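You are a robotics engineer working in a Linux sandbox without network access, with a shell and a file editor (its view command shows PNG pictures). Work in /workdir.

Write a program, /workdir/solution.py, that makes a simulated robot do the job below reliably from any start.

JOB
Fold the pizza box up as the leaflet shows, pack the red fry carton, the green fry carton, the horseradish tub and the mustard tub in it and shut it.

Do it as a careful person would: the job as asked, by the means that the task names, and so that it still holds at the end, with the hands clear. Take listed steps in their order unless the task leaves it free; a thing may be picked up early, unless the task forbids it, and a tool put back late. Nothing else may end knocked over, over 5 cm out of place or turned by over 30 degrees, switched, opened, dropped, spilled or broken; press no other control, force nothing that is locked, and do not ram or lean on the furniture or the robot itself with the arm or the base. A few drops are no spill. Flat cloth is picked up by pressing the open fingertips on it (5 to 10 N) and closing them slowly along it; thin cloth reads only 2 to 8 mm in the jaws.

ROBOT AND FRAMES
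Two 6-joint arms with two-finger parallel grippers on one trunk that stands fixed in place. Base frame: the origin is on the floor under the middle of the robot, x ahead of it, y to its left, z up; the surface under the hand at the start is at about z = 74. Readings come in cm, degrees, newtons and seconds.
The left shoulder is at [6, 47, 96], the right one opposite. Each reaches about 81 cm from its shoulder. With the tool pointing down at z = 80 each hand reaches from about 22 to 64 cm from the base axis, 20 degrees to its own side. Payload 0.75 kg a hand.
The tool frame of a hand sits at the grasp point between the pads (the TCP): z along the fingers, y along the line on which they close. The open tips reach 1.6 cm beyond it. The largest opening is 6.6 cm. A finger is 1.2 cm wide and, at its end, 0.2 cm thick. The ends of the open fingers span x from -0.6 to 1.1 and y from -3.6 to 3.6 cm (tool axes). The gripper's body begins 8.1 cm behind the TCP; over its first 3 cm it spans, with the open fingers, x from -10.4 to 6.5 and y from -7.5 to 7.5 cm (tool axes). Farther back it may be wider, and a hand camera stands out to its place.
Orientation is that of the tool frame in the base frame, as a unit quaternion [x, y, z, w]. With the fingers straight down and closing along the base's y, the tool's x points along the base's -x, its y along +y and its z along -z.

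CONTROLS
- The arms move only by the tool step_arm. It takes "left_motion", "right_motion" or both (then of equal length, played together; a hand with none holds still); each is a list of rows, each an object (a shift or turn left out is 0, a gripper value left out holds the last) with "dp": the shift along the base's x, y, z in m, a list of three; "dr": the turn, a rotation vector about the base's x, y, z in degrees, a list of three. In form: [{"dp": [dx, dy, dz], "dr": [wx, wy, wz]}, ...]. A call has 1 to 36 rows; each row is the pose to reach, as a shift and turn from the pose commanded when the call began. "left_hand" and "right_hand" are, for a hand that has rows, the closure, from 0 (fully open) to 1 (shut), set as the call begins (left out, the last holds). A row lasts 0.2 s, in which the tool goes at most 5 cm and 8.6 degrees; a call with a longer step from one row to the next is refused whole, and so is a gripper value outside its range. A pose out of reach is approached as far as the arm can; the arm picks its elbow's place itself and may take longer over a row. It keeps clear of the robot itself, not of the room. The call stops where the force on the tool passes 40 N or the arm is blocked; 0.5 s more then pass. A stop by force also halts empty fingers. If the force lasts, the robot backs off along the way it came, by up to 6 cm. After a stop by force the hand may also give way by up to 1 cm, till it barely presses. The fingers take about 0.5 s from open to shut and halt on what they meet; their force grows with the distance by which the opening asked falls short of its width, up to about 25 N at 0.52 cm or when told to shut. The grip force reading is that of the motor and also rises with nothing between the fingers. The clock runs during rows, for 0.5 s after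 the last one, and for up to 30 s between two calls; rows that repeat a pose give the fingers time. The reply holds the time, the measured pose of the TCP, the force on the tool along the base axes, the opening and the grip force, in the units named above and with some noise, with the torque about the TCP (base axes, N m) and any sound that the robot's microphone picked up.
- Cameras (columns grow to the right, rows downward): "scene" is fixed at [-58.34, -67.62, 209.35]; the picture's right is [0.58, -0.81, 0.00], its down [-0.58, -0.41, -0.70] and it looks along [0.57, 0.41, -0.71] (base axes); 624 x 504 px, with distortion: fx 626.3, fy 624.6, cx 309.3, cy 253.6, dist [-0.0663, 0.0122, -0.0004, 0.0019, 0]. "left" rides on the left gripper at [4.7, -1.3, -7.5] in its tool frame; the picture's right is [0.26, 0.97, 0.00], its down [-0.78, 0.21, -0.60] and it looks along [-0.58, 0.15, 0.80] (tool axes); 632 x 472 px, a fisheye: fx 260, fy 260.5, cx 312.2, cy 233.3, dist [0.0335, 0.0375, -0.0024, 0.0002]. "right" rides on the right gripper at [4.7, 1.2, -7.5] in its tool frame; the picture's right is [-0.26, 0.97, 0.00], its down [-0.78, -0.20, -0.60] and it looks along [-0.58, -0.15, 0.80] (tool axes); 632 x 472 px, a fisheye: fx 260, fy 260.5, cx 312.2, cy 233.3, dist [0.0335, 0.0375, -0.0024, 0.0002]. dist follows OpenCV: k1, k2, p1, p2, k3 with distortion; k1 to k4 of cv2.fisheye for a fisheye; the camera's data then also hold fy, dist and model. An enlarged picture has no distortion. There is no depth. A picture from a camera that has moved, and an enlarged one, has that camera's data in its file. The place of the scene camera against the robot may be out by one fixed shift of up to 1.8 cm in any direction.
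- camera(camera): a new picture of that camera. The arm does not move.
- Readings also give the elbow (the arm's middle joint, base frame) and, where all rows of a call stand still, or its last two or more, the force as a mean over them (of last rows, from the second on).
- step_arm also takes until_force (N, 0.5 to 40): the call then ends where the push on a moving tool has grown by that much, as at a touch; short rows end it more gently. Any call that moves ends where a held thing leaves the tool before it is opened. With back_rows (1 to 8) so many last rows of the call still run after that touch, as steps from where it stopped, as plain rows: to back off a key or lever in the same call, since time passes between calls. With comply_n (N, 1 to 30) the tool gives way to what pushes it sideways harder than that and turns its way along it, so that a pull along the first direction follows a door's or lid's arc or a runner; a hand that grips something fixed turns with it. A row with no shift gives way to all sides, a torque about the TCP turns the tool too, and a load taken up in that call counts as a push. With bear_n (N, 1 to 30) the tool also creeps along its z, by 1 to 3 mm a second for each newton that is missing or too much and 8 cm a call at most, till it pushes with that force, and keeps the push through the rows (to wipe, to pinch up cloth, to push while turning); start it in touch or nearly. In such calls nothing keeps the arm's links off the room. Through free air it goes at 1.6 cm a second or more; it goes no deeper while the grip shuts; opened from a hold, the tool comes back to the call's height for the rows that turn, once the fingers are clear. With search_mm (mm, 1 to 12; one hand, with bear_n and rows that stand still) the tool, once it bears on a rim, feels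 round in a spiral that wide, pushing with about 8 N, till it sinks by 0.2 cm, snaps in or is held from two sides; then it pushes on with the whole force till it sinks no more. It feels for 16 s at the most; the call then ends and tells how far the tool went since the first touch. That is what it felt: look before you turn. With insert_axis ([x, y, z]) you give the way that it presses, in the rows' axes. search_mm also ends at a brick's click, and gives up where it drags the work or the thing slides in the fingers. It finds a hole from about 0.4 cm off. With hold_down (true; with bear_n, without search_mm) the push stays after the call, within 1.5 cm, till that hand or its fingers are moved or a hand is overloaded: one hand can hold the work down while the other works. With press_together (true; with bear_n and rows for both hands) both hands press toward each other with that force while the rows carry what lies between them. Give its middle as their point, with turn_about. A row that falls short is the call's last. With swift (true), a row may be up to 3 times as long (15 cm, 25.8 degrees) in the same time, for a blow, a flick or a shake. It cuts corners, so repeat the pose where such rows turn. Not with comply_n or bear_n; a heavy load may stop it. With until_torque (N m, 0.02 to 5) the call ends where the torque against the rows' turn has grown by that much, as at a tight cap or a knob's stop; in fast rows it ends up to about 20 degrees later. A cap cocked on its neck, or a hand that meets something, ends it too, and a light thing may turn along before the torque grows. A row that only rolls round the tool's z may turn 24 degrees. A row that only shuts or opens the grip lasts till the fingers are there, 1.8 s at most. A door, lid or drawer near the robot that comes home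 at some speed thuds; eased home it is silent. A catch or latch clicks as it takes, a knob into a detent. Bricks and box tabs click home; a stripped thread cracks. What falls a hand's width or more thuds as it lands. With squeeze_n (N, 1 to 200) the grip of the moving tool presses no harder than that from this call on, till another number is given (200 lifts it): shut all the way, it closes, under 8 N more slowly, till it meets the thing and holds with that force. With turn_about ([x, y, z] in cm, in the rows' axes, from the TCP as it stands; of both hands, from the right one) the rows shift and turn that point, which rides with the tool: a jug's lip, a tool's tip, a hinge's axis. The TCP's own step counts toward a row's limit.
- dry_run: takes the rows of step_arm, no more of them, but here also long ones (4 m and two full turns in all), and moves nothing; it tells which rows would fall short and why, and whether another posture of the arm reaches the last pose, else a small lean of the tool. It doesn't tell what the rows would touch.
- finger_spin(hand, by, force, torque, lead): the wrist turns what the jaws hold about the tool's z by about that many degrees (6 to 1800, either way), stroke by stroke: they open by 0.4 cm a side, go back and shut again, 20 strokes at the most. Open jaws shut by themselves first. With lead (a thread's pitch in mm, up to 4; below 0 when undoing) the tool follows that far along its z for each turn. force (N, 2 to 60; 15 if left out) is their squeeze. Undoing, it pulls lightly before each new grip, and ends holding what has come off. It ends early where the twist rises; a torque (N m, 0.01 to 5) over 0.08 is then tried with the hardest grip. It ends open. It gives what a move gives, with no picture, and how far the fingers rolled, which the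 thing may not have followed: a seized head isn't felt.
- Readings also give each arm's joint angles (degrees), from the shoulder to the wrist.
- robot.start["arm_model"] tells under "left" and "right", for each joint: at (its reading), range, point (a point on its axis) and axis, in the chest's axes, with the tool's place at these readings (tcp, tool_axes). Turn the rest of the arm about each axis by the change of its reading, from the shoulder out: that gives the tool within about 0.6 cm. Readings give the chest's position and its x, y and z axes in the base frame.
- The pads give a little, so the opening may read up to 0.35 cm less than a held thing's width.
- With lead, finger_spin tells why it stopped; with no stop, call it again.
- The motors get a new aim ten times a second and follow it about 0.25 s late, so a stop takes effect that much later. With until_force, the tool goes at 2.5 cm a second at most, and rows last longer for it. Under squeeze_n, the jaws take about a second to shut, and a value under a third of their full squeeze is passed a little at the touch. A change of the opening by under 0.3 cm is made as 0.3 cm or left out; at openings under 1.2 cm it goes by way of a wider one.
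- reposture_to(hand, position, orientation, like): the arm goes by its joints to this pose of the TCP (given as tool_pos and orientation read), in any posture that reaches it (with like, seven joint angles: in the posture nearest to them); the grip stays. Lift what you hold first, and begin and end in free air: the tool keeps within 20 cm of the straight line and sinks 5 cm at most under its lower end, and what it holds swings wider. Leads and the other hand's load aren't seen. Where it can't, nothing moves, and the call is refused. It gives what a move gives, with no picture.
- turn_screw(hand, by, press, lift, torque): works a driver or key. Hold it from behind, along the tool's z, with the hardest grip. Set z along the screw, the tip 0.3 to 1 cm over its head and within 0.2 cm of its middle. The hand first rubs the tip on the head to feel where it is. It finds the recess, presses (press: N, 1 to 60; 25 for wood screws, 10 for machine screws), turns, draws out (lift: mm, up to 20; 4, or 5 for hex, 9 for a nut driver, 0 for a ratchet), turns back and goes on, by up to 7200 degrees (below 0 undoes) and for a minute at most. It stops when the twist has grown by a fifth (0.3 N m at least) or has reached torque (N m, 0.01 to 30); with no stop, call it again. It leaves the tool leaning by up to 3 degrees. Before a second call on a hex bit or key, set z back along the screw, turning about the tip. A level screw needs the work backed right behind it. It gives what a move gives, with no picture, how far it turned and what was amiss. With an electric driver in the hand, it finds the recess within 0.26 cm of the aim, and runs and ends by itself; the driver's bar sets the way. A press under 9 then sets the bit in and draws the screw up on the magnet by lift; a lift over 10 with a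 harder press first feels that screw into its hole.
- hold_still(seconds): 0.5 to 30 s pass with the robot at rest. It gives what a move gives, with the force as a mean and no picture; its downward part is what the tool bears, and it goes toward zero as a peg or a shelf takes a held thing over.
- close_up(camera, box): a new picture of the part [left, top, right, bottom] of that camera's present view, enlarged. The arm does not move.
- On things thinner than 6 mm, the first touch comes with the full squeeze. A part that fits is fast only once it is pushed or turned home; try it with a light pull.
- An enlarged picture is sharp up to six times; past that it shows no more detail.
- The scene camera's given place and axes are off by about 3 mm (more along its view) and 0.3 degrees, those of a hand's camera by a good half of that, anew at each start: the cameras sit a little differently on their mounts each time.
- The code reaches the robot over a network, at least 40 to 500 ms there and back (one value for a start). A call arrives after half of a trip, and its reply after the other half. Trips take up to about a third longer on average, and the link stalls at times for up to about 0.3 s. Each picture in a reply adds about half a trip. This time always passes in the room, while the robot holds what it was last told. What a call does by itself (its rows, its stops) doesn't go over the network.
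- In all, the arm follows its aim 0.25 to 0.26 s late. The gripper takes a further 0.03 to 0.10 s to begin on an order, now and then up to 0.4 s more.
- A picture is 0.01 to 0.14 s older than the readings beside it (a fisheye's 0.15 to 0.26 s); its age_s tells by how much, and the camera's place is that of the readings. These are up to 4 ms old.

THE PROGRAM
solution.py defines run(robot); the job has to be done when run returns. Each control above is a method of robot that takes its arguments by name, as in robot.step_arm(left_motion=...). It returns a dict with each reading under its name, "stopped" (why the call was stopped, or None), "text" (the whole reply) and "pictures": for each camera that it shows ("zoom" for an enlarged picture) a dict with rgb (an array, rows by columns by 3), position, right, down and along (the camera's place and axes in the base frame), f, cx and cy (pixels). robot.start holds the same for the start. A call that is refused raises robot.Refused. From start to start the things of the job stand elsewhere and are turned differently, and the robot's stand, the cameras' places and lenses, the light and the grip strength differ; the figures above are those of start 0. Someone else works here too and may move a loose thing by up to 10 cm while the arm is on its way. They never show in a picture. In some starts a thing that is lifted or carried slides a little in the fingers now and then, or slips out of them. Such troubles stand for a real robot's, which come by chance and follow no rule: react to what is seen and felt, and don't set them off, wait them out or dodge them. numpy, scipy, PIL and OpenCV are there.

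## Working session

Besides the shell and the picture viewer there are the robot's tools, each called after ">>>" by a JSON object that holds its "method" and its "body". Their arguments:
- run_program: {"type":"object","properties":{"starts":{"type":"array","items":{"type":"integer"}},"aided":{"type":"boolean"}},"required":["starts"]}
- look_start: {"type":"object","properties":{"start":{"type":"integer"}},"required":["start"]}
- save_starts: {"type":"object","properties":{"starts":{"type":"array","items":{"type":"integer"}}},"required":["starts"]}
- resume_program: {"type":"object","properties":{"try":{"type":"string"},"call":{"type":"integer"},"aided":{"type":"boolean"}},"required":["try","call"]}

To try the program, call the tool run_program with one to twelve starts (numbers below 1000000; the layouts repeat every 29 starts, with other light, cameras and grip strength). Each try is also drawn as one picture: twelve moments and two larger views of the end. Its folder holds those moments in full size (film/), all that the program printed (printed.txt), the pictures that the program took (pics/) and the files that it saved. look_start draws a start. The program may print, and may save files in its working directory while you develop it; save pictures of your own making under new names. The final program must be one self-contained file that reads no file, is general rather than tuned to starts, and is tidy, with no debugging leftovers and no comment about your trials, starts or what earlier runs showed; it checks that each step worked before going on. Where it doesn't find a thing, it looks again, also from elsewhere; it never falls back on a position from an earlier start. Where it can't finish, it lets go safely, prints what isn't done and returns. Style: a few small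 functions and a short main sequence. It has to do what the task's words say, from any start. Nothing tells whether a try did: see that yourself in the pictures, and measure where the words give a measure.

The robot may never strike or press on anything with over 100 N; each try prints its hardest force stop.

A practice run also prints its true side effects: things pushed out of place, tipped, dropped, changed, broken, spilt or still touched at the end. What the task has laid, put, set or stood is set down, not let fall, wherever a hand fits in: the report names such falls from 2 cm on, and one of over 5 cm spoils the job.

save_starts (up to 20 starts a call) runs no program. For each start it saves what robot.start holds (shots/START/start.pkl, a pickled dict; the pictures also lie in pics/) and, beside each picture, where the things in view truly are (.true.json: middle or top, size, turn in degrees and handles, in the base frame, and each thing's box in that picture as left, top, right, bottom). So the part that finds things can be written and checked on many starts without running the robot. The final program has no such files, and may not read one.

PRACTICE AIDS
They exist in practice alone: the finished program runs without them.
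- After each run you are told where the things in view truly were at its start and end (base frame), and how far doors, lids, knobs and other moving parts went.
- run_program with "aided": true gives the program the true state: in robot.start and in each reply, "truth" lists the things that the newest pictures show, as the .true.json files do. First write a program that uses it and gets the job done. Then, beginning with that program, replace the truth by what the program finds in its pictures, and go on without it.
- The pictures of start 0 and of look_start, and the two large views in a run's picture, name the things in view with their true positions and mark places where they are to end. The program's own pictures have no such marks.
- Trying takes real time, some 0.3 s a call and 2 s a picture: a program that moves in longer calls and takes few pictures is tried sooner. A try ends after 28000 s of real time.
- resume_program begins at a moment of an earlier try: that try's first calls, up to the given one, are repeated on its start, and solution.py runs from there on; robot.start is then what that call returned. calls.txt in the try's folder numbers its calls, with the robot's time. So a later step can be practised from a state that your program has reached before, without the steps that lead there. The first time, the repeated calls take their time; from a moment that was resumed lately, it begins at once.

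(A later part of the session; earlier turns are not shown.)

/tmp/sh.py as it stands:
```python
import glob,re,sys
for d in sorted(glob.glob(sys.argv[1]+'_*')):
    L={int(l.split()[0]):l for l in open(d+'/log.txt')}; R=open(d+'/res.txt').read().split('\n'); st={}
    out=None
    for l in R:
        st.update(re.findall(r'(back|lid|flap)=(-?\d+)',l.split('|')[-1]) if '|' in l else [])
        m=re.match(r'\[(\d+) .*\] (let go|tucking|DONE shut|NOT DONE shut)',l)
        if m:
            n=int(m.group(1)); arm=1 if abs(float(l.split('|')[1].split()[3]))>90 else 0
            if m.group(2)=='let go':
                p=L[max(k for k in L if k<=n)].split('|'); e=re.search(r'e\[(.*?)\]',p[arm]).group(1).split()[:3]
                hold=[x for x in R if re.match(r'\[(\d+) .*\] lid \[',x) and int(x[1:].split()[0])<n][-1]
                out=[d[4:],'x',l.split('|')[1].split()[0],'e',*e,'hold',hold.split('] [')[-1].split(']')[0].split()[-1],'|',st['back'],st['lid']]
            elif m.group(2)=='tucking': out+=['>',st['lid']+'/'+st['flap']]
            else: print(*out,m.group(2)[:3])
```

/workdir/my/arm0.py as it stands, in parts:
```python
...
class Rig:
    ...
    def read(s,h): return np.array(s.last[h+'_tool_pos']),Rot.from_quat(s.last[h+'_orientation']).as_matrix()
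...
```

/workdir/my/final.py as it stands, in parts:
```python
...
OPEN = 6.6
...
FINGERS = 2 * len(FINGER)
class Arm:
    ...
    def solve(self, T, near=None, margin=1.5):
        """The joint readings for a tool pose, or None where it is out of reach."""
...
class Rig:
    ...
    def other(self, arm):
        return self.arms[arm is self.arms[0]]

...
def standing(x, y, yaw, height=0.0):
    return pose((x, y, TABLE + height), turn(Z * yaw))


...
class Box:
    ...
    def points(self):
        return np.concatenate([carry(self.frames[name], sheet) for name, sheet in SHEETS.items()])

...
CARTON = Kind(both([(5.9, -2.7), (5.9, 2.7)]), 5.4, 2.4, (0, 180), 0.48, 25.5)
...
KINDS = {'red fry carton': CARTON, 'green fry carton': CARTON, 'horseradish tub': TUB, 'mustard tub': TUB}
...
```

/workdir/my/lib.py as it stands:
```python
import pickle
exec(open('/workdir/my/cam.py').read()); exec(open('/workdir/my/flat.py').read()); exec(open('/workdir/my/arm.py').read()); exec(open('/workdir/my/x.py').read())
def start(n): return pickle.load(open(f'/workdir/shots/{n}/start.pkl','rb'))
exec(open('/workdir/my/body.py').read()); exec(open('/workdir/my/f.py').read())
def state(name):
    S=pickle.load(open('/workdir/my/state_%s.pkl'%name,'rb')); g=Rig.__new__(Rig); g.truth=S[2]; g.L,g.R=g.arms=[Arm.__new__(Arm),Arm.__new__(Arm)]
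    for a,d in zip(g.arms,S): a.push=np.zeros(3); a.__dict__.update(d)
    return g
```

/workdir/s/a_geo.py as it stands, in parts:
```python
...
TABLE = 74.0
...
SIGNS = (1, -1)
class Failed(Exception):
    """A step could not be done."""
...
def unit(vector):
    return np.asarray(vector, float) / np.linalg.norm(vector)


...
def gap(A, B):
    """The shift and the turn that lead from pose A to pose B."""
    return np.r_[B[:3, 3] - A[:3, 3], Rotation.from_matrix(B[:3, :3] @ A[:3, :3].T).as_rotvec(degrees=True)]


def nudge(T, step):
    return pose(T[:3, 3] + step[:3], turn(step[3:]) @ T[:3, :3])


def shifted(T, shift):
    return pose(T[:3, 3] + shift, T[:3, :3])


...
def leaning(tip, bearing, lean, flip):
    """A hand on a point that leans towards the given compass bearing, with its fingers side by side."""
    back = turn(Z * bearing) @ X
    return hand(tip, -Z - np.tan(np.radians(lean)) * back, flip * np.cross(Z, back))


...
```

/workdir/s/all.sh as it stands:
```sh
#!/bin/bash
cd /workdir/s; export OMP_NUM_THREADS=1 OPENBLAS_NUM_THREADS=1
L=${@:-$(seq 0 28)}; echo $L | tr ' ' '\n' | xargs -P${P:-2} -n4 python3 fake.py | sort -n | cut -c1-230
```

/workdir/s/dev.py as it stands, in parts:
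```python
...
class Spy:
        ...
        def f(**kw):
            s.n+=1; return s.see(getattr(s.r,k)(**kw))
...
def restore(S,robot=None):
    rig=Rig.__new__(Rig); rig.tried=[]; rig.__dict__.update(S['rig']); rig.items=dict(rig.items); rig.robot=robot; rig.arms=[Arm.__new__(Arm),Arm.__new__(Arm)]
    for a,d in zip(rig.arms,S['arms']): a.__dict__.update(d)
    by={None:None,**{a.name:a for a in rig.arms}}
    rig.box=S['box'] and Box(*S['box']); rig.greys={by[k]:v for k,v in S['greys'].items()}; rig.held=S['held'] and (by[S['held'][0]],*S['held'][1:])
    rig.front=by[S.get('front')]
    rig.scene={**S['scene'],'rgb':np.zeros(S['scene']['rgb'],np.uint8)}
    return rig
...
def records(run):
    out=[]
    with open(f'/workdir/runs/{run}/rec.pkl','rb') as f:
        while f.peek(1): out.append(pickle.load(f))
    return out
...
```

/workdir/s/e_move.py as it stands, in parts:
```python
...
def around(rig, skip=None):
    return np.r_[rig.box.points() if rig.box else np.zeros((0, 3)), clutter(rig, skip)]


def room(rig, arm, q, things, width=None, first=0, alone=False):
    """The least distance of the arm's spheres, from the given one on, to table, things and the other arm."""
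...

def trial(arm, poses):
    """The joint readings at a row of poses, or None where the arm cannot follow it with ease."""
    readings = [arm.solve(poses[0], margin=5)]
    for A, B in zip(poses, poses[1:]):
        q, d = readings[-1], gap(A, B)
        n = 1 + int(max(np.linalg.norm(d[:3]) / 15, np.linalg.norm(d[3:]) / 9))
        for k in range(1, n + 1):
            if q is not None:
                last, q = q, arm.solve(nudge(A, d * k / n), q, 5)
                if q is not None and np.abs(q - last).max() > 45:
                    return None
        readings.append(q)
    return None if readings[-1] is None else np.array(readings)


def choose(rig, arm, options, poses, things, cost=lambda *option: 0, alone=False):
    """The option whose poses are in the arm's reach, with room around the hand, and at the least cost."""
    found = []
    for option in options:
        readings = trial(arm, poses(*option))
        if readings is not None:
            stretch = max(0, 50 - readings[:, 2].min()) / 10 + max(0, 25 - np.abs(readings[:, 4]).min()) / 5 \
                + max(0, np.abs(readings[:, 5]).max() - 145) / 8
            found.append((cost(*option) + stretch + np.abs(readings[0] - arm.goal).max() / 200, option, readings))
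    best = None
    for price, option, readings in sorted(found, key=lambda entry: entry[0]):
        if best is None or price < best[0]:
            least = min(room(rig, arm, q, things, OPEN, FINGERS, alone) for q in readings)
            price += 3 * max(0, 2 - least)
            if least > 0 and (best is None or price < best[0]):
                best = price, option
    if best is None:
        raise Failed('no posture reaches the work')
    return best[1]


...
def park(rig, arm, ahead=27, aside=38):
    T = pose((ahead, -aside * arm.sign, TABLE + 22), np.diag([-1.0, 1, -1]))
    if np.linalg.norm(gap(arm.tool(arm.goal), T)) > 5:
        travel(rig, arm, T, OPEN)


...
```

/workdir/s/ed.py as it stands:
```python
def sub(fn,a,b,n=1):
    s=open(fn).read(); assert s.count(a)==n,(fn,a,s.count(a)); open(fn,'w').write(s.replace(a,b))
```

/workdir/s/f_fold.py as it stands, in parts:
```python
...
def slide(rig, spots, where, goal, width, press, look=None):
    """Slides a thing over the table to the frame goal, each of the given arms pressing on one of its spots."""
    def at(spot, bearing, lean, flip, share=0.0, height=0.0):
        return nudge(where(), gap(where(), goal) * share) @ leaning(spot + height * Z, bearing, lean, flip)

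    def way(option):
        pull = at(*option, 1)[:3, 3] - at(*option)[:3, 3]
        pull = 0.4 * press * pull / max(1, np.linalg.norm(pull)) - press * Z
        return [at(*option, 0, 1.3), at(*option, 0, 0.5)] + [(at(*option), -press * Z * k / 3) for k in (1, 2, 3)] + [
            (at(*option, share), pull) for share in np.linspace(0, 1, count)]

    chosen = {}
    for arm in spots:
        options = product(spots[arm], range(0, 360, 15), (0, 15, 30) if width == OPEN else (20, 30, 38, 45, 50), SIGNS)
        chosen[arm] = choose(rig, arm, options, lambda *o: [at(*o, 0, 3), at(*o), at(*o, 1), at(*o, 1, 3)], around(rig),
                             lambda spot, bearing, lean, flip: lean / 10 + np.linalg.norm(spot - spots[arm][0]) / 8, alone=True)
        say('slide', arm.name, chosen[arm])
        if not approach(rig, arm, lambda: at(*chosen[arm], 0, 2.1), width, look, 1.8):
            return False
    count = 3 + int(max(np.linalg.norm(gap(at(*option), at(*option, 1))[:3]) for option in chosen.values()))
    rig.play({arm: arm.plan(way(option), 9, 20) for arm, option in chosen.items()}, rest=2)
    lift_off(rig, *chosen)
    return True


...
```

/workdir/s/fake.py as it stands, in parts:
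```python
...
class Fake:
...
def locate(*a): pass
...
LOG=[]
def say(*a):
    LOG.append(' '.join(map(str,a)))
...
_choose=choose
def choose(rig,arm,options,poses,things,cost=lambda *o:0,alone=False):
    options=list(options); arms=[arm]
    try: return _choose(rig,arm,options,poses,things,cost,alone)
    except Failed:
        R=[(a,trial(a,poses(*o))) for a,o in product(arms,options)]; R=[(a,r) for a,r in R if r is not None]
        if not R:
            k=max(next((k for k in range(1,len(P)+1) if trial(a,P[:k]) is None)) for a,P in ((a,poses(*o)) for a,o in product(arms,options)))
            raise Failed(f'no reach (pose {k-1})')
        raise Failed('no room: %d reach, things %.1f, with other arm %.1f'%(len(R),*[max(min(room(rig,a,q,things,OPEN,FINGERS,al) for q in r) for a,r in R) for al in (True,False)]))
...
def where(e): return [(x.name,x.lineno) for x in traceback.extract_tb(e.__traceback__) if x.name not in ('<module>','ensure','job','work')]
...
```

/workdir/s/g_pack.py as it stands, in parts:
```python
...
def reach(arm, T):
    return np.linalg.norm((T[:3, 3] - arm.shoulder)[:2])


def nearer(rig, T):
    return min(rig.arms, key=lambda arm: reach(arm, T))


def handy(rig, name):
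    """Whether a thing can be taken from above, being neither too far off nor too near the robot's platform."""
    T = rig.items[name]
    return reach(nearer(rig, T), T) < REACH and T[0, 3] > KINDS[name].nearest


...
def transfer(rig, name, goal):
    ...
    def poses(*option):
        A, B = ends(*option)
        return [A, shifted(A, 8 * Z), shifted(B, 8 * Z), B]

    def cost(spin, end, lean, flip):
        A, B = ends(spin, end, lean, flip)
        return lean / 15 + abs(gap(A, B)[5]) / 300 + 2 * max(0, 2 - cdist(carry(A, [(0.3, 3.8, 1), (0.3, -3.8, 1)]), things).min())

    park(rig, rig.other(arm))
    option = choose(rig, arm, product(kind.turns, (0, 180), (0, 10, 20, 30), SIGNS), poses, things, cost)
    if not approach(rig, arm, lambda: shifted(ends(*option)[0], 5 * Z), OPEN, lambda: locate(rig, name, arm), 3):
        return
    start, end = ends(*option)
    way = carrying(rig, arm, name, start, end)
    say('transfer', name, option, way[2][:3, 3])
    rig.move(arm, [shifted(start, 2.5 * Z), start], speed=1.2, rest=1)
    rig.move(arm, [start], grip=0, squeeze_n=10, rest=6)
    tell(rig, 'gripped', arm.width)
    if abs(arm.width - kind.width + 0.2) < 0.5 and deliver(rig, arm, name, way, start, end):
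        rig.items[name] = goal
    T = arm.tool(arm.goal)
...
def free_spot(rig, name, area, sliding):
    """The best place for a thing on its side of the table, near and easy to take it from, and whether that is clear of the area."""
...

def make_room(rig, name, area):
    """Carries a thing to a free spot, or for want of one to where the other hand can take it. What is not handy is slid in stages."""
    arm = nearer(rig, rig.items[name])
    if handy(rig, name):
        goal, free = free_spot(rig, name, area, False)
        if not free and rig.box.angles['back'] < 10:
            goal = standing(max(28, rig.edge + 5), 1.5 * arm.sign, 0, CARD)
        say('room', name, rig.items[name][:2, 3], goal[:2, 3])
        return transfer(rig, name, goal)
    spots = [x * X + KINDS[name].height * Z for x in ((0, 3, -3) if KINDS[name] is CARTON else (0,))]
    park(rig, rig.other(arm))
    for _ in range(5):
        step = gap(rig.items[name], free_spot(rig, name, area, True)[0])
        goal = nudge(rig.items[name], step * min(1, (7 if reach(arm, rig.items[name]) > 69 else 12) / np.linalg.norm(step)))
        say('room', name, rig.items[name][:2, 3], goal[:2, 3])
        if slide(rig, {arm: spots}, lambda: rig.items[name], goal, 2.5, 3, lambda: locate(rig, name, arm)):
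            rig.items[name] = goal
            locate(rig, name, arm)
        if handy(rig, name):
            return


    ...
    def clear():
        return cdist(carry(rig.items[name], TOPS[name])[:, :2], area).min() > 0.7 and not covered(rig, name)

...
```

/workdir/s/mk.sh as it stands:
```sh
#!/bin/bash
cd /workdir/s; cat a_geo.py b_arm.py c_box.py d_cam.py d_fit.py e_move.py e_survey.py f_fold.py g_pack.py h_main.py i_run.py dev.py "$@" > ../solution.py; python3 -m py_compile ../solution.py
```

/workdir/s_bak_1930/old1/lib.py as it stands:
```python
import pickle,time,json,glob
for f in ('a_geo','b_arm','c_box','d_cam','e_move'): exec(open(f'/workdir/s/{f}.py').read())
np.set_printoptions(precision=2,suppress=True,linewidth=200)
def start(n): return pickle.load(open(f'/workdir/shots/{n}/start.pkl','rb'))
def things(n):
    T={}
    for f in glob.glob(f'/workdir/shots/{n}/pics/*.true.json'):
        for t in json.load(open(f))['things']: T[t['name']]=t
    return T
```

```bash
cd /workdir/runs; sed -n '1,22p' 088_start191/res.txt | cut -c1-200; sed -n '/-- [0-9]* pack mustard/,$p' 088_start191/res.txt | cut -c1-250; grep -E 'TROUBLE|NOT DONE|STOP|ERROR' 088_*/res.txt | grep -v start191 | cut -c1-200; python3 /tmp/sh.py 088
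```

```text
shares [0.92 0.88 0.91 0.8  0.86 0.9  0.92 0.86 0.88 0.94 0.92 0.77 0.89 0.94] [array([-0.  ,  0.15,  0.16, -0.52, -0.66,  2.61,  0.17, -0.08,  0.22, -0.12,  0.05,  0.01,  0.19,  0.1 ,  0.08]), array(
find red fry carton 0.87 [ 38.5 -42.5  32. ]
   true [38.3, -42.6, 75.2]  in box [ 8.8 49.8  0. ] off [0.2 0.1 0. ] 
find green fry carton 0.86 [ 52.5 -42.5 148. ]
   true [52.8, -42.8, 75.2]  in box [-5.7 50.   0. ] off [-0.3  0.3  0. ] 
find horseradish tub 0.89 [57.  33.5  0. ]
   true [56.7, 33.4, 75.3]  in box [ -9.6 -26.2   0. ] off [0.3 0.1 0. ] 
find mustard tub 0.8 [71.  19.5  0. ]
   true [71.0, 19.5, 75.3]  in box [-23.9 -12.3   0. ] off [0. 0. 0.] 
-- 27 clear_away red fry carton
[27 48s] DONE clear_away red fry carton | 47.1 7.2 74.1 180.0 
-- 27 clear_away green fry carton
[27 48s] DONE clear_away green fry carton | 47.1 7.2 74.1 180.0 
-- 27 clear_away horseradish tub
[27 48s] DONE clear_away horseradish tub | 47.1 7.2 74.1 180.0 
-- 27 clear_away mustard tub
[27 48s] DONE clear_away mustard tub | 47.1 7.2 74.1 180.0 
-- 27 raise_side ('side', 1)
slide left (array([ 0. , -4. ,  0.4]), 45, 0, -1)
slide right (array([ 0. , 27. ,  0.4]), 135, 0, 1)
[47 94s] dragged | 39.9 9.7 74.2 -180.0 
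hold (75, 35, 1)
-- 478 pack mustard tub
room mustard tub [71.  19.5] [64.32 21.59]
slide left (array([0. , 0. , 2.7]), 180, 45, -1)
find mustard tub 0.77 [72.8 12.7  0. ]
   true [73.4, 12.2, 75.3]  in box [-38.16  -3.88   0.  ] off [-0.6  0.5  0. ] 
room mustard tub [72.8 12.7] [66.61 15.96]
[482 942s] TROUBLE Failed('no posture reaches the work') [('pack', 1710), ('make_room', 1652), ('slide', 1027), ('choose', 781)] | 36.0 3.7 74.1 -173.0 
room mustard tub [72.8 12.7] [66.61 15.96]
[490 956s] TROUBLE Failed('no posture reaches the work') [('pack', 1710), ('make_room', 1652), ('slide', 1027), ('choose', 781)] | 36.0 3.7 74.1 -173.0 
  seen off 498 [0.38 0.25 0.24] 0.76 FE+ 82/90
room mustard tub [72.8 12.7] [66.61 15.96]
[498 970s] TROUBLE Failed('no posture reaches the work') [('pack', 1710), ('make_room', 1652), ('slide', 1027), ('choose', 781)] | 36.0 3.7 74.1 -173.0 
  seen off 506 [0.38 0.23 0.22] 0.77 W+ 91/98 FE+ 81/90
room mustard tub [72.8 12.7] [66.61 15.96]
[506 984s] TROUBLE Failed('no posture reaches the work') [('pack', 1710), ('make_room', 1652), ('slide', 1027), ('choose', 781)] | 36.0 3.7 74.1 -173.0 
  seen off 514 [0.38 0.23 0.25] 0.75 W+ 90/98 FE+ 81/90
room mustard tub [72.8 12.7] [66.61 15.96]
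[514 999s] TROUBLE Failed('no posture reaches the work') [('pack', 1710), ('make_room', 1652), ('slide', 1027), ('choose', 781)] | 36.0 3.7 74.1 -173.0 
  seen off 522 [0.4  0.2  0.29] 0.77 W+ 88/98 FE+ 81/90
088_start176/res.txt:STOP stopped in row 2 (right hand): the force on the tool passed its limit at 47 N (the readings are from after the
088_start176/res.txt:[523 972s] NOT DONE pack red fry carton | 35.7 4.1 74.1 -173.0  lid=-2
088_start177/res.txt:STOP stopped in row 4 (left hand): the held thing left the tool; the commanded pose is now the measured one
088_start177/res.txt:STOP stopped in row 10 (left hand): the force on the tool passed its limit at 40 N (the readings are from after the
088_start177/res.txt:STOP stopped in row 3 (right hand): the held thing left the tool; the commanded pose is now the measured one
088_start177/res.txt:[458 929s] NOT DONE fold_wing ('wing', -1) | 39.3 11.0 74.1 -174.0  back=37 flap=-0
088_start179/res.txt:[546 1010s] NOT DONE pack red fry carton | 35.8 4.0 74.1 -175.0 
088_start181/res.txt:STOP stopped in row 2 (left hand): the force on the tool passed its limit at 40 N (the readings are from after the 
088_start190/res.txt:STOP stopped in row 2 (left hand): the force on the tool passed its limit at 40 N (the readings are from after the 
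088_start192/res.txt:STOP stopped in row 3 (left hand): the held thing left the tool; the commanded pose is now the measured one
088_start192/res.txt:STOP stopped in row 2 (left hand): the force on the tool passed its limit at 40 N (the readings are from after the 
088_start195/res.txt:STOP stopped in row 2 (left hand): the held thing left the tool; the commanded pose is now the measured one
start174 x 35.5 e 0.3 -0.1 0.2 hold 2. | 91 68 > 72/107 > 82/106 > 91/88 > 93/88 > 93/88 DON
start176 x 35.7 e 0.3 -0.2 0. hold 11. | 90 67 > 70/112 > 81/109 > 91/89 > 94/86 > 92/89 DON
start177 x 35.6 e 0.3 0.1 0.3 hold 13. | 90 67 > 69/112 > 83/109 > 90/89 > 94/86 > 92/89 DON
start179 x 35.9 e 0.1 -0.1 0.1 hold 17. | 90 69 > 75/111 > 82/111 > 92/88 > 92/88 > 92/88 DON
start181 x 36.4 e 0.6 -0.2 0.2 hold 13. | 90 69 > 69/114 > 81/112 > 87/92 > 90/89 > 90/89 DON
start186 x 35.6 e 0.4 -0.2 0.1 hold 13. | 90 68 > 74/110 > 82/110 > 87/91 > 90/89 > 90/91 DON
start188 x 36.2 e 0.5 -0.1 -0. hold 2. | 90 68 > 75/108 > 83/112 > 88/90 > 92/88 > 90/90 DON
start190 x 36.0 e 0.5 -0.2 0.2 hold 14. | 90 65 > 69/113 > 81/109 > 87/91 > 87/91 > 90/90 DON
start192 x 35.6 e 0.4 0. 0.3 hold 12. | 90 66 > 66/115 > 78/115 > 87/91 > 94/86 > 92/89 DON
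start195 x 36.1 e 0.5 -0.2 0.3 hold 11. | 90 67 > 74/108 > 82/109 > 91/89 > 94/86 > 92/89 DON
start196 x 36.6 e 0.3 0.2 -0.1 hold 10. | 90 67 > 74/107 > 82/107 > 92/88 > 94/86 > 92/89 DON
```

View /workdir/runs/088_start191/film.png

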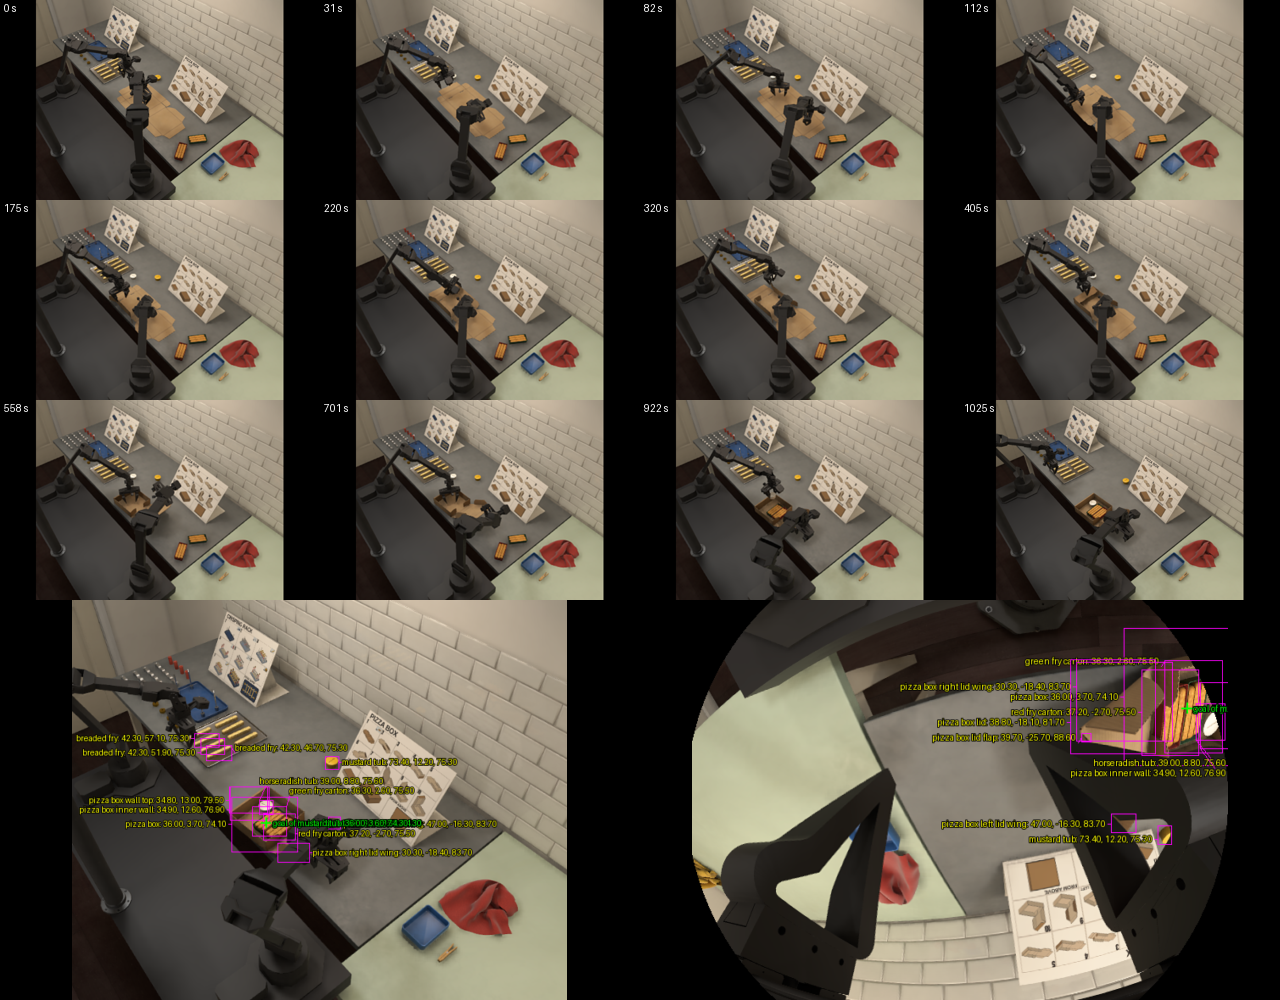

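```bash
cd /workdir/s; cat > /tmp/a.py <<'E'
exec(open('/workdir/s/lib.py').read())
R=[r for r in records('088_start191') if r['kind']=='track' and r['state']['n']>480]
rig=restore(R[0]['state']); print(R[0]['state']['n'])
arm=rig.arms[0]; print(arm.shoulder,arm.limits,arm.error)
T=rig.items['mustard tub']; print(T[:3,3],reach(arm,T)); things=around(rig)
print('leaflet x',rig.fixed[:5], cdist(T[None,:2,3],rig.fixed[rig.fixed[:,2]<TABLE+4,:2]).min())
d=unit((T[:3,3]-arm.shoulder)*(1,1,0)); b0=np.degrees(np.arctan2(-d[1],-d[0]))
for lean in (38,45,50,55,60,65):
  for flip in SIGNS:
    out=[]
    for margin in (5,3):
        far=None
        for r in np.arange(66,82,.25):
            p=arm.shoulder*(1,1,0)+r*d+(TABLE+2.7)*Z
            q=[arm.solve(leaning(p+h*Z,b0,lean,flip),margin=margin) for h in (0,3)]
            if all(x is not None for x in q): far=r; qq=q[0]
        out.append(far)
    print(lean,flip,out,qq.round() if far else None, 'table room %.1f'%room(rig,arm,qq,np.zeros((0,3)),OPEN,FINGERS,True) if far else '')
E
python3 /tmp/a.py; grep -h -A2 '^slide.*\(2\.4\|2\.7\)' ../runs/08[4-8]_*/res.txt | grep -E '^slide' | sed -E 's/.*\]\), //' | awk '{print $2,$3}' | sort | uniq -c
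```

```text
489
[ 6.   47.01 96.02] [[-175.  175.]
 [-104.   70.]
 [   2.  157.]
 [-175.  175.]
 [-105.  126.]
 [-175.  175.]] [ 0.05  0.21  0.22 -0.6  -1.19  2.42  0.09 -0.02  0.18 -0.12  0.04  0.01  0.18  0.1   0.08]
[72.8 12.7 74. ] 75.09604583465112
leaflet x [[ 67.04 -36.84  74.  ]
 [ 67.18 -34.85  74.  ]
 [ 67.32 -32.85  74.  ]
 [ 67.46 -30.86  74.  ]
 [ 67.6  -28.86  74.  ]] 7.855870339793341
38 1 [None, None] None 
38 -1 [np.float64(71.25), np.float64(71.75)] [27. 66. 40.  1. 36. -2.] table room 5.3
45 1 [None, None] None 
45 -1 [np.float64(72.5), np.float64(73.25)] [27. 67. 43.  1. 26. -2.] table room 4.2
50 1 [None, None] None 
50 -1 [np.float64(73.25), np.float64(74.0)] [27. 67. 46.  1. 18. -2.] table room 3.3
55 1 [None, None] None 
55 -1 [np.float64(73.75), np.float64(74.5)] [27. 67. 49.  0. 10. -2.] table room 2.4
60 1 [None, None] None 
60 -1 [None, np.float64(74.75)] [27. 67. 52. -1.  2. -0.] table room 1.5
65 1 [None, None] None 
65 -1 [None, None] None 
     30 20, -1)
      8 20, 1)
     12 30, -1)
      5 30, 1)
      1 38, -1)
      2 45, -1)
```

```bash
cd /workdir/s; cat > /tmp/e.py <<'E'
import sys; sys.path.insert(0,'/workdir/s')
from ed import sub
sub('e_move.py','''def trial(arm, poses):
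    """The joint readings at a row of poses, or None where the arm cannot follow it with ease."""
    readings = [arm.solve(poses[0], margin=5)]''','''def trial(arm, poses, margin=5):
    """The joint readings at a row of poses, or None where the arm cannot follow it with that margin to its joints' limits."""
    readings = [arm.solve(poses[0], margin=margin)]''')
sub('e_move.py',"arm.solve(nudge(A, d * k / n), q, 5)","arm.solve(nudge(A, d * k / n), q, margin)")
sub('e_move.py','''def choose(rig, arm, options, poses, things, cost=lambda *option: 0, alone=False):''','''def choose(rig, arm, options, poses, things, cost=lambda *option: 0, alone=False, margin=5):''')
sub('e_move.py','''    found = []
    for option in options:
        readings = trial(arm, poses(*option))
''','''    found, options = [], list(options)
    for option in options:
        readings = trial(arm, poses(*option), margin)
''')
sub('e_move.py','''    if best is None:
        raise Failed('no posture reaches the work')
    return best[1]
''','''    if best:
        return best[1]
    if margin > 2:
        return choose(rig, arm, options, poses, things, cost, alone, 2)
    raise Failed('no posture reaches the work')
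''')
sub('f_fold.py','(20, 30, 38, 45, 50), SIGNS)','(20, 30, 38, 45, 50, 54), SIGNS)')
sub('g_pack.py','''    spots = [x * X + KINDS[name].height * Z for x in ((0, 3, -3) if KINDS[name] is CARTON else (0,))]
    park(rig, rig.other(arm))
    for _ in range(5):
        step = gap(rig.items[name], free_spot(rig, name, area, True)[0])
        goal = nudge(rig.items[name], step * min(1, (7 if reach(arm, rig.items[name]) > 69 else 12) / np.linalg.norm(step)))
        say('room', name, rig.items[name][:2, 3], goal[:2, 3])
        if slide(rig, {arm: spots}, lambda: rig.items[name], goal, 2.5, 3, lambda: locate(rig, name, arm)):
            rig.items[name] = goal
            locate(rig, name, arm)
        if handy(rig, name):
            return
''','''    park(rig, rig.other(arm))
    for _ in range(5):
        if not handy(rig, name):
            draw_in(rig, name, area)
''')
sub('g_pack.py','''def make_room(rig, name, area):
''','''def draw_in(rig, name, area):
    """Slides a thing some way towards a free spot by pressing on its top; at full stretch it comes straight in, by its near part."""
    kind, T, arm = KINDS[name], rig.items[name], nearer(rig, rig.items[name])
    inward, distance = unit((arm.shoulder - T[:3, 3]) * (1, 1, 0)), reach(arm, T)
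    step = 4 * inward if distance > 72.5 else gap(T, free_spot(rig, name, area, True)[0])[:3]
    goal = shifted(T, step * min(1, (7 if distance > 69 else 12) / np.linalg.norm(step)))
    middle = kind.height * Z + inward @ T[:3, :3] * np.clip(distance - 73, 0, 1.5)
    spots = [middle + x * X for x in ((0, 3, -3) if kind is CARTON else (0,))]
    say('room', name, rig.items[name][:2, 3], goal[:2, 3])
    if slide(rig, {arm: spots}, lambda: rig.items[name], goal, 2.5, 3, lambda: locate(rig, name, arm)):
        rig.items[name] = goal
        locate(rig, name, arm)


def make_room(rig, name, area):
''')
sub('fake.py','''def choose(rig,arm,options,poses,things,cost=lambda *o:0,alone=False):''','''def choose(rig,arm,options,poses,things,cost=lambda *o:0,alone=False,margin=5):
    if margin<5: LOG.append('room: TIGHT 1 1 1 1')''')
sub('fake.py','things,cost,alone)\n','things,cost,alone,margin)\n')
E
python3 /tmp/e.py; sed -n '/^def make_room/,/^def clear_away/p' g_pack.py; cat > /tmp/a.py <<'E'
__name__='m'; exec(open('/workdir/s/fake.py').read())
R=[r for r in records('088_start191') if r['kind']=='track' and r['state']['n']>480]
for name,p in [('mustard tub',p) for p in ((72.8,12.7,0),(73.4,12.2,0),(74,12,0),(72,15,0),(80,40,0),(81,47,0),(70,7,0))]+[('green fry carton',p) for p in ((80,-40,90),(80,-40,0),(82,-47,60),(78,-25,100))]:
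    rig=restore(R[0]['state']); f=Fake(17); f.rig=rig; rig.robot=f; rig.items[name]=standing(*p); LOG.clear()
    for a in rig.arms: a.goal=a.q.copy()
    try: make_room(rig,name,np.r_[rig.box.points()][:,:2]); o='ok'
    except Failed as e: o=f'{e} {where(e)}'
    print(p,round(reach(nearer(rig,standing(*p)),standing(*p)),1),o,LOG)
E
python3 /tmp/a.py
```

```text
def make_room(rig, name, area):
    """Carries a thing to a free spot, or for want of one to where the other hand can take it. What is not handy is slid in stages."""
    arm = nearer(rig, rig.items[name])
    if handy(rig, name):
        goal, free = free_spot(rig, name, area, False)
        if not free and rig.box.angles['back'] < 10:
            goal = standing(max(28, rig.edge + 5), 1.5 * arm.sign, 0, CARD)
        say('room', name, rig.items[name][:2, 3], goal[:2, 3])
        return transfer(rig, name, goal)
    park(rig, rig.other(arm))
    for _ in range(5):
        if not handy(rig, name):
            draw_in(rig, name, area)


def clear_away(rig, name):
(72.8, 12.7, 0) 75.1 ok ['room mustard tub [72.8 12.7] [69.24 14.53]', 'room: TIGHT 1 1 1 1', 'slide left (array([-1.33,  0.69,  2.7 ]), 135, 54, -1)', 'room mustard tub [69.24 14.53] [62.83 17.33]', 'slide left (array([0. , 0. , 2.7]), 180, 50, -1)', 'room mustard tub [62.83 17.33] [53.83 22.33]', 'slide left (array([0. , 0. , 2.7]), 165, 20, -1)']
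(73.4, 12.2, 0) 75.9 ok ['room mustard tub [73.4 12.2] [69.85 14.04]', 'room: TIGHT 1 1 1 1', 'slide left (array([-1.33,  0.69,  2.7 ]), 150, 50, -1)', 'room mustard tub [69.85 14.04] [63.59 17.17]', 'slide left (array([0. , 0. , 2.7]), 135, 50, -1)', 'room mustard tub [63.59 17.17] [53.59 22.17]', 'slide left (array([0. , 0. , 2.7]), 150, 20, -1)']
(74, 12, 0) 76.5 no reach (pose 1) [('make_room', 174), ('draw_in', 157), ('slide', 51), ('choose', 44)] ['room mustard tub [74. 12.] [70.44 13.83]', 'room: TIGHT 1 1 1 1']
(72, 15, 0) 73.4 ok ['room mustard tub [72. 15.] [68.4  16.75]', 'slide left (array([-0.32,  0.15,  2.7 ]), 165, 50, -1)', 'room mustard tub [68.4  16.75] [62.14 19.88]', 'slide left (array([0. , 0. , 2.7]), 180, 38, -1)', 'room mustard tub [62.14 19.88] [54.14 22.88]', 'slide left (array([0. , 0. , 2.7]), 180, 20, -1)']
(80, 40, 0) 74.3 ok ['room mustard tub [80. 40.] [76.02 40.38]', 'slide left (array([-1.33,  0.13,  2.7 ]), 165, 50, -1)', 'room mustard tub [76.02 40.38] [69.02 40.38]', 'slide left (array([0. , 0. , 2.7]), 195, 38, 1)', 'room mustard tub [69.02 40.38] [59.02 40.38]', 'slide left (array([0. , 0. , 2.7]), 210, 20, 1)']
(81, 47, 0) 75.0 ok ['room mustard tub [81. 47.] [77. 47.]', 'slide left (array([-1.5,  0. ,  2.7]), 180, 54, -1)', 'room mustard tub [77. 47.] [70.36 44.79]', 'slide left (array([0. , 0. , 2.7]), 180, 38, -1)', 'room mustard tub [70.36 44.79] [59.36 40.79]', 'slide left (array([0. , 0. , 2.7]), 180, 20, -1)']
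(70, 7, 0) 75.5 ok ['room mustard tub [70.  7.] [66.61  9.12]', 'room: TIGHT 1 1 1 1', 'slide left (array([-1.27,  0.8 ,  2.7 ]), 135, 54, -1)', 'room mustard tub [66.61  9.12] [60.61 12.72]', 'slide left (array([0. , 0. , 2.7]), 165, 45, -1)', 'room mustard tub [60.61 12.72] [52.61 19.72]', 'slide left (array([0. , 0. , 2.7]), 150, 20, -1)']
(80, -40, 90) 74.3 ok ['room green fry carton [ 80. -40.] [ 76.02 -40.38]', 'room: TIGHT 1 1 1 1', 'slide right (array([-3.13,  1.32,  2.4 ]), 105, 50, 1)', 'room green fry carton [ 76.02 -40.38] [ 69.23 -42.07]', 'slide right (array([0. , 0. , 2.4]), 120, 45, 1)', 'room green fry carton [ 69.23 -42.07] [ 59.23 -42.07]', 'slide right (array([0. , 0. , 2.4]), 120, 20, 1)']
(80, -40, 0) 74.3 ok ['room green fry carton [ 80. -40.] [ 76.02 -40.38]', 'slide right (array([-4.32, -0.13,  2.4 ]), 210, 45, 1)', 'room green fry carton [ 76.02 -40.38] [ 69.23 -42.07]', 'slide right (array([-3. ,  0. ,  2.4]), 210, 38, 1)', 'room green fry carton [ 69.23 -42.07] [ 59.23 -42.07]', 'slide right (array([0. , 0. , 2.4]), 210, 20, 1)']
(82, -47, 60) 76.0 ok ['room green fry carton [ 82. -47.] [ 78. -47.]', 'room: TIGHT 1 1 1 1', 'slide right (array([-3.75,  1.3 ,  2.4 ]), 135, 54, -1)', 'room green fry carton [ 78. -47.] [ 71.1  -45.85]', 'slide right (array([-3. ,  0. ,  2.4]), 120, 38, -1)', 'room green fry carton [ 71.1  -45.85] [ 60.1  -44.85]', 'slide right (array([-3. ,  0. ,  2.4]), 120, 20, -1)']
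(78, -25, 100) 75.3 no reach (pose 1) [('make_room', 174), ('draw_in', 157), ('slide', 51), ('choose', 44)] ['room green fry carton [ 78. -25.] [ 74.17 -26.17]', 'room: TIGHT 1 1 1 1']
```

```bash
cd /workdir/s; python3 - <<'E'
from ed import sub
sub('f_fold.py','''        options = product(spots[arm], range(0, 360, 15), (0, 15, 30) if width == OPEN else (20, 30, 38, 45, 50, 54), SIGNS)
''','''        options = product(spots[arm], range(0, 360, 15), (0, 15, 30) if width == OPEN else (20, 30, 38, 45, 50, 54, 58), SIGNS)
''')
sub('g_pack.py','np.clip(distance - 73, 0, 1.5)','np.clip(distance - 73, 0, kind.width / 2 - 1)')
E
python3 /tmp/a.py | cut -c1-230; ./all.sh 3 7 17 21; python3 final.py
```

```text
(72.8, 12.7, 0) 75.1 ok ['room mustard tub [72.8 12.7] [69.24 14.53]', 'slide left (array([-1.38,  0.71,  2.7 ]), 150, 50, 1)', 'room mustard tub [69.24 14.53] [62.83 17.33]', 'slide left (array([0. , 0. , 2.7]), 180, 50, -1)', 'r
(73.4, 12.2, 0) 75.9 ok ['room mustard tub [73.4 12.2] [69.85 14.04]', 'room: TIGHT 1 1 1 1', 'slide left (array([-1.38,  0.71,  2.7 ]), 165, 54, -1)', 'room mustard tub [69.85 14.04] [63.59 17.17]', 'slide left (array([0. , 0. , 
(74, 12, 0) 76.5 no reach (pose 1) [('make_room', 174), ('draw_in', 157), ('slide', 51), ('choose', 44)] ['room mustard tub [74. 12.] [70.44 13.83]', 'room: TIGHT 1 1 1 1']
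(72, 15, 0) 73.4 ok ['room mustard tub [72. 15.] [68.4  16.75]', 'slide left (array([-0.32,  0.15,  2.7 ]), 165, 50, -1)', 'room mustard tub [68.4  16.75] [62.14 19.88]', 'slide left (array([0. , 0. , 2.7]), 180, 38, -1)', 'room m
(80, 40, 0) 74.3 ok ['room mustard tub [80. 40.] [76.02 40.38]', 'slide left (array([-1.33,  0.13,  2.7 ]), 165, 50, -1)', 'room mustard tub [76.02 40.38] [69.02 40.38]', 'slide left (array([0. , 0. , 2.7]), 195, 38, 1)', 'room mu
(81, 47, 0) 75.0 ok ['room mustard tub [81. 47.] [77. 47.]', 'slide left (array([-1.55,  0.  ,  2.7 ]), 180, 54, -1)', 'room mustard tub [77. 47.] [70.36 44.79]', 'slide left (array([0. , 0. , 2.7]), 180, 38, -1)', 'room mustard t
(70, 7, 0) 75.5 ok ['room mustard tub [70.  7.] [66.61  9.12]', 'room: TIGHT 1 1 1 1', 'slide left (array([-1.31,  0.82,  2.7 ]), 165, 58, -1)', 'room mustard tub [66.61  9.12] [60.61 12.72]', 'slide left (array([0. , 0. , 2.7]), 
(80, -40, 90) 74.3 ok ['room green fry carton [ 80. -40.] [ 76.02 -40.38]', 'slide right (array([-3.13,  1.32,  2.4 ]), 105, 58, -1)', 'room green fry carton [ 76.02 -40.38] [ 69.23 -42.07]', 'slide right (array([0. , 0. , 2.4]), 
(80, -40, 0) 74.3 ok ['room green fry carton [ 80. -40.] [ 76.02 -40.38]', 'slide right (array([-4.32, -0.13,  2.4 ]), 210, 45, 1)', 'room green fry carton [ 76.02 -40.38] [ 69.23 -42.07]', 'slide right (array([-3. ,  0. ,  2.4]),
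(82, -47, 60) 76.0 ok ['room green fry carton [ 82. -47.] [ 78. -47.]', 'room: TIGHT 1 1 1 1', 'slide right (array([-3.85,  1.47,  2.4 ]), 135, 50, -1)', 'room green fry carton [ 78. -47.] [ 71.1  -45.85]', 'slide right (array([-3
(78, -25, 100) 75.3 ok ['room green fry carton [ 78. -25.] [ 74.17 -26.17]', 'room: TIGHT 1 1 1 1', 'slide right (array([2.79, 1.69, 2.4 ]), 90, 54, -1)', 'room green fry carton [ 74.17 -26.17] [ 67.36 -27.77]', 'slide right (arra
3 edge 22.5 ok 707s 241 calls ['red22', 'gre12', 'hor11'] cpu 41
7 edge 27.5 ok 683s 236 calls ['red3', 'gre7', 'gre10'] cpu 35
17 edge 28.5 ok 680s 236 calls ['mus7', 'mus10'] cpu 43
21 edge 28.5 ok 697s 245 calls ['red4', 'gre7', 'gre10', 'mus4'] cpu 47
1738 lines; over 140: 0 max 139
longest functions [(37, 'raise_side'), (28, 'transfer'), (27, 'fit'), (26, 'travel'), (25, 'pry'), (25, 'play'), (23, 'track'), (23, 'push_ear')]
```

```bash
cd /workdir/s; python3 final.py /workdir/solution.py; python3 -m py_compile ../solution.py; cp -r /workdir/s /workdir/s_bak_2050; cp ../solution.py ../my/final_v1.py
```

```text
1738 lines; over 140: 0 max 139
longest functions [(37, 'raise_side'), (28, 'transfer'), (27, 'fit'), (26, 'travel'), (25, 'pry'), (25, 'play'), (23, 'track'), (23, 'push_ear')]
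```

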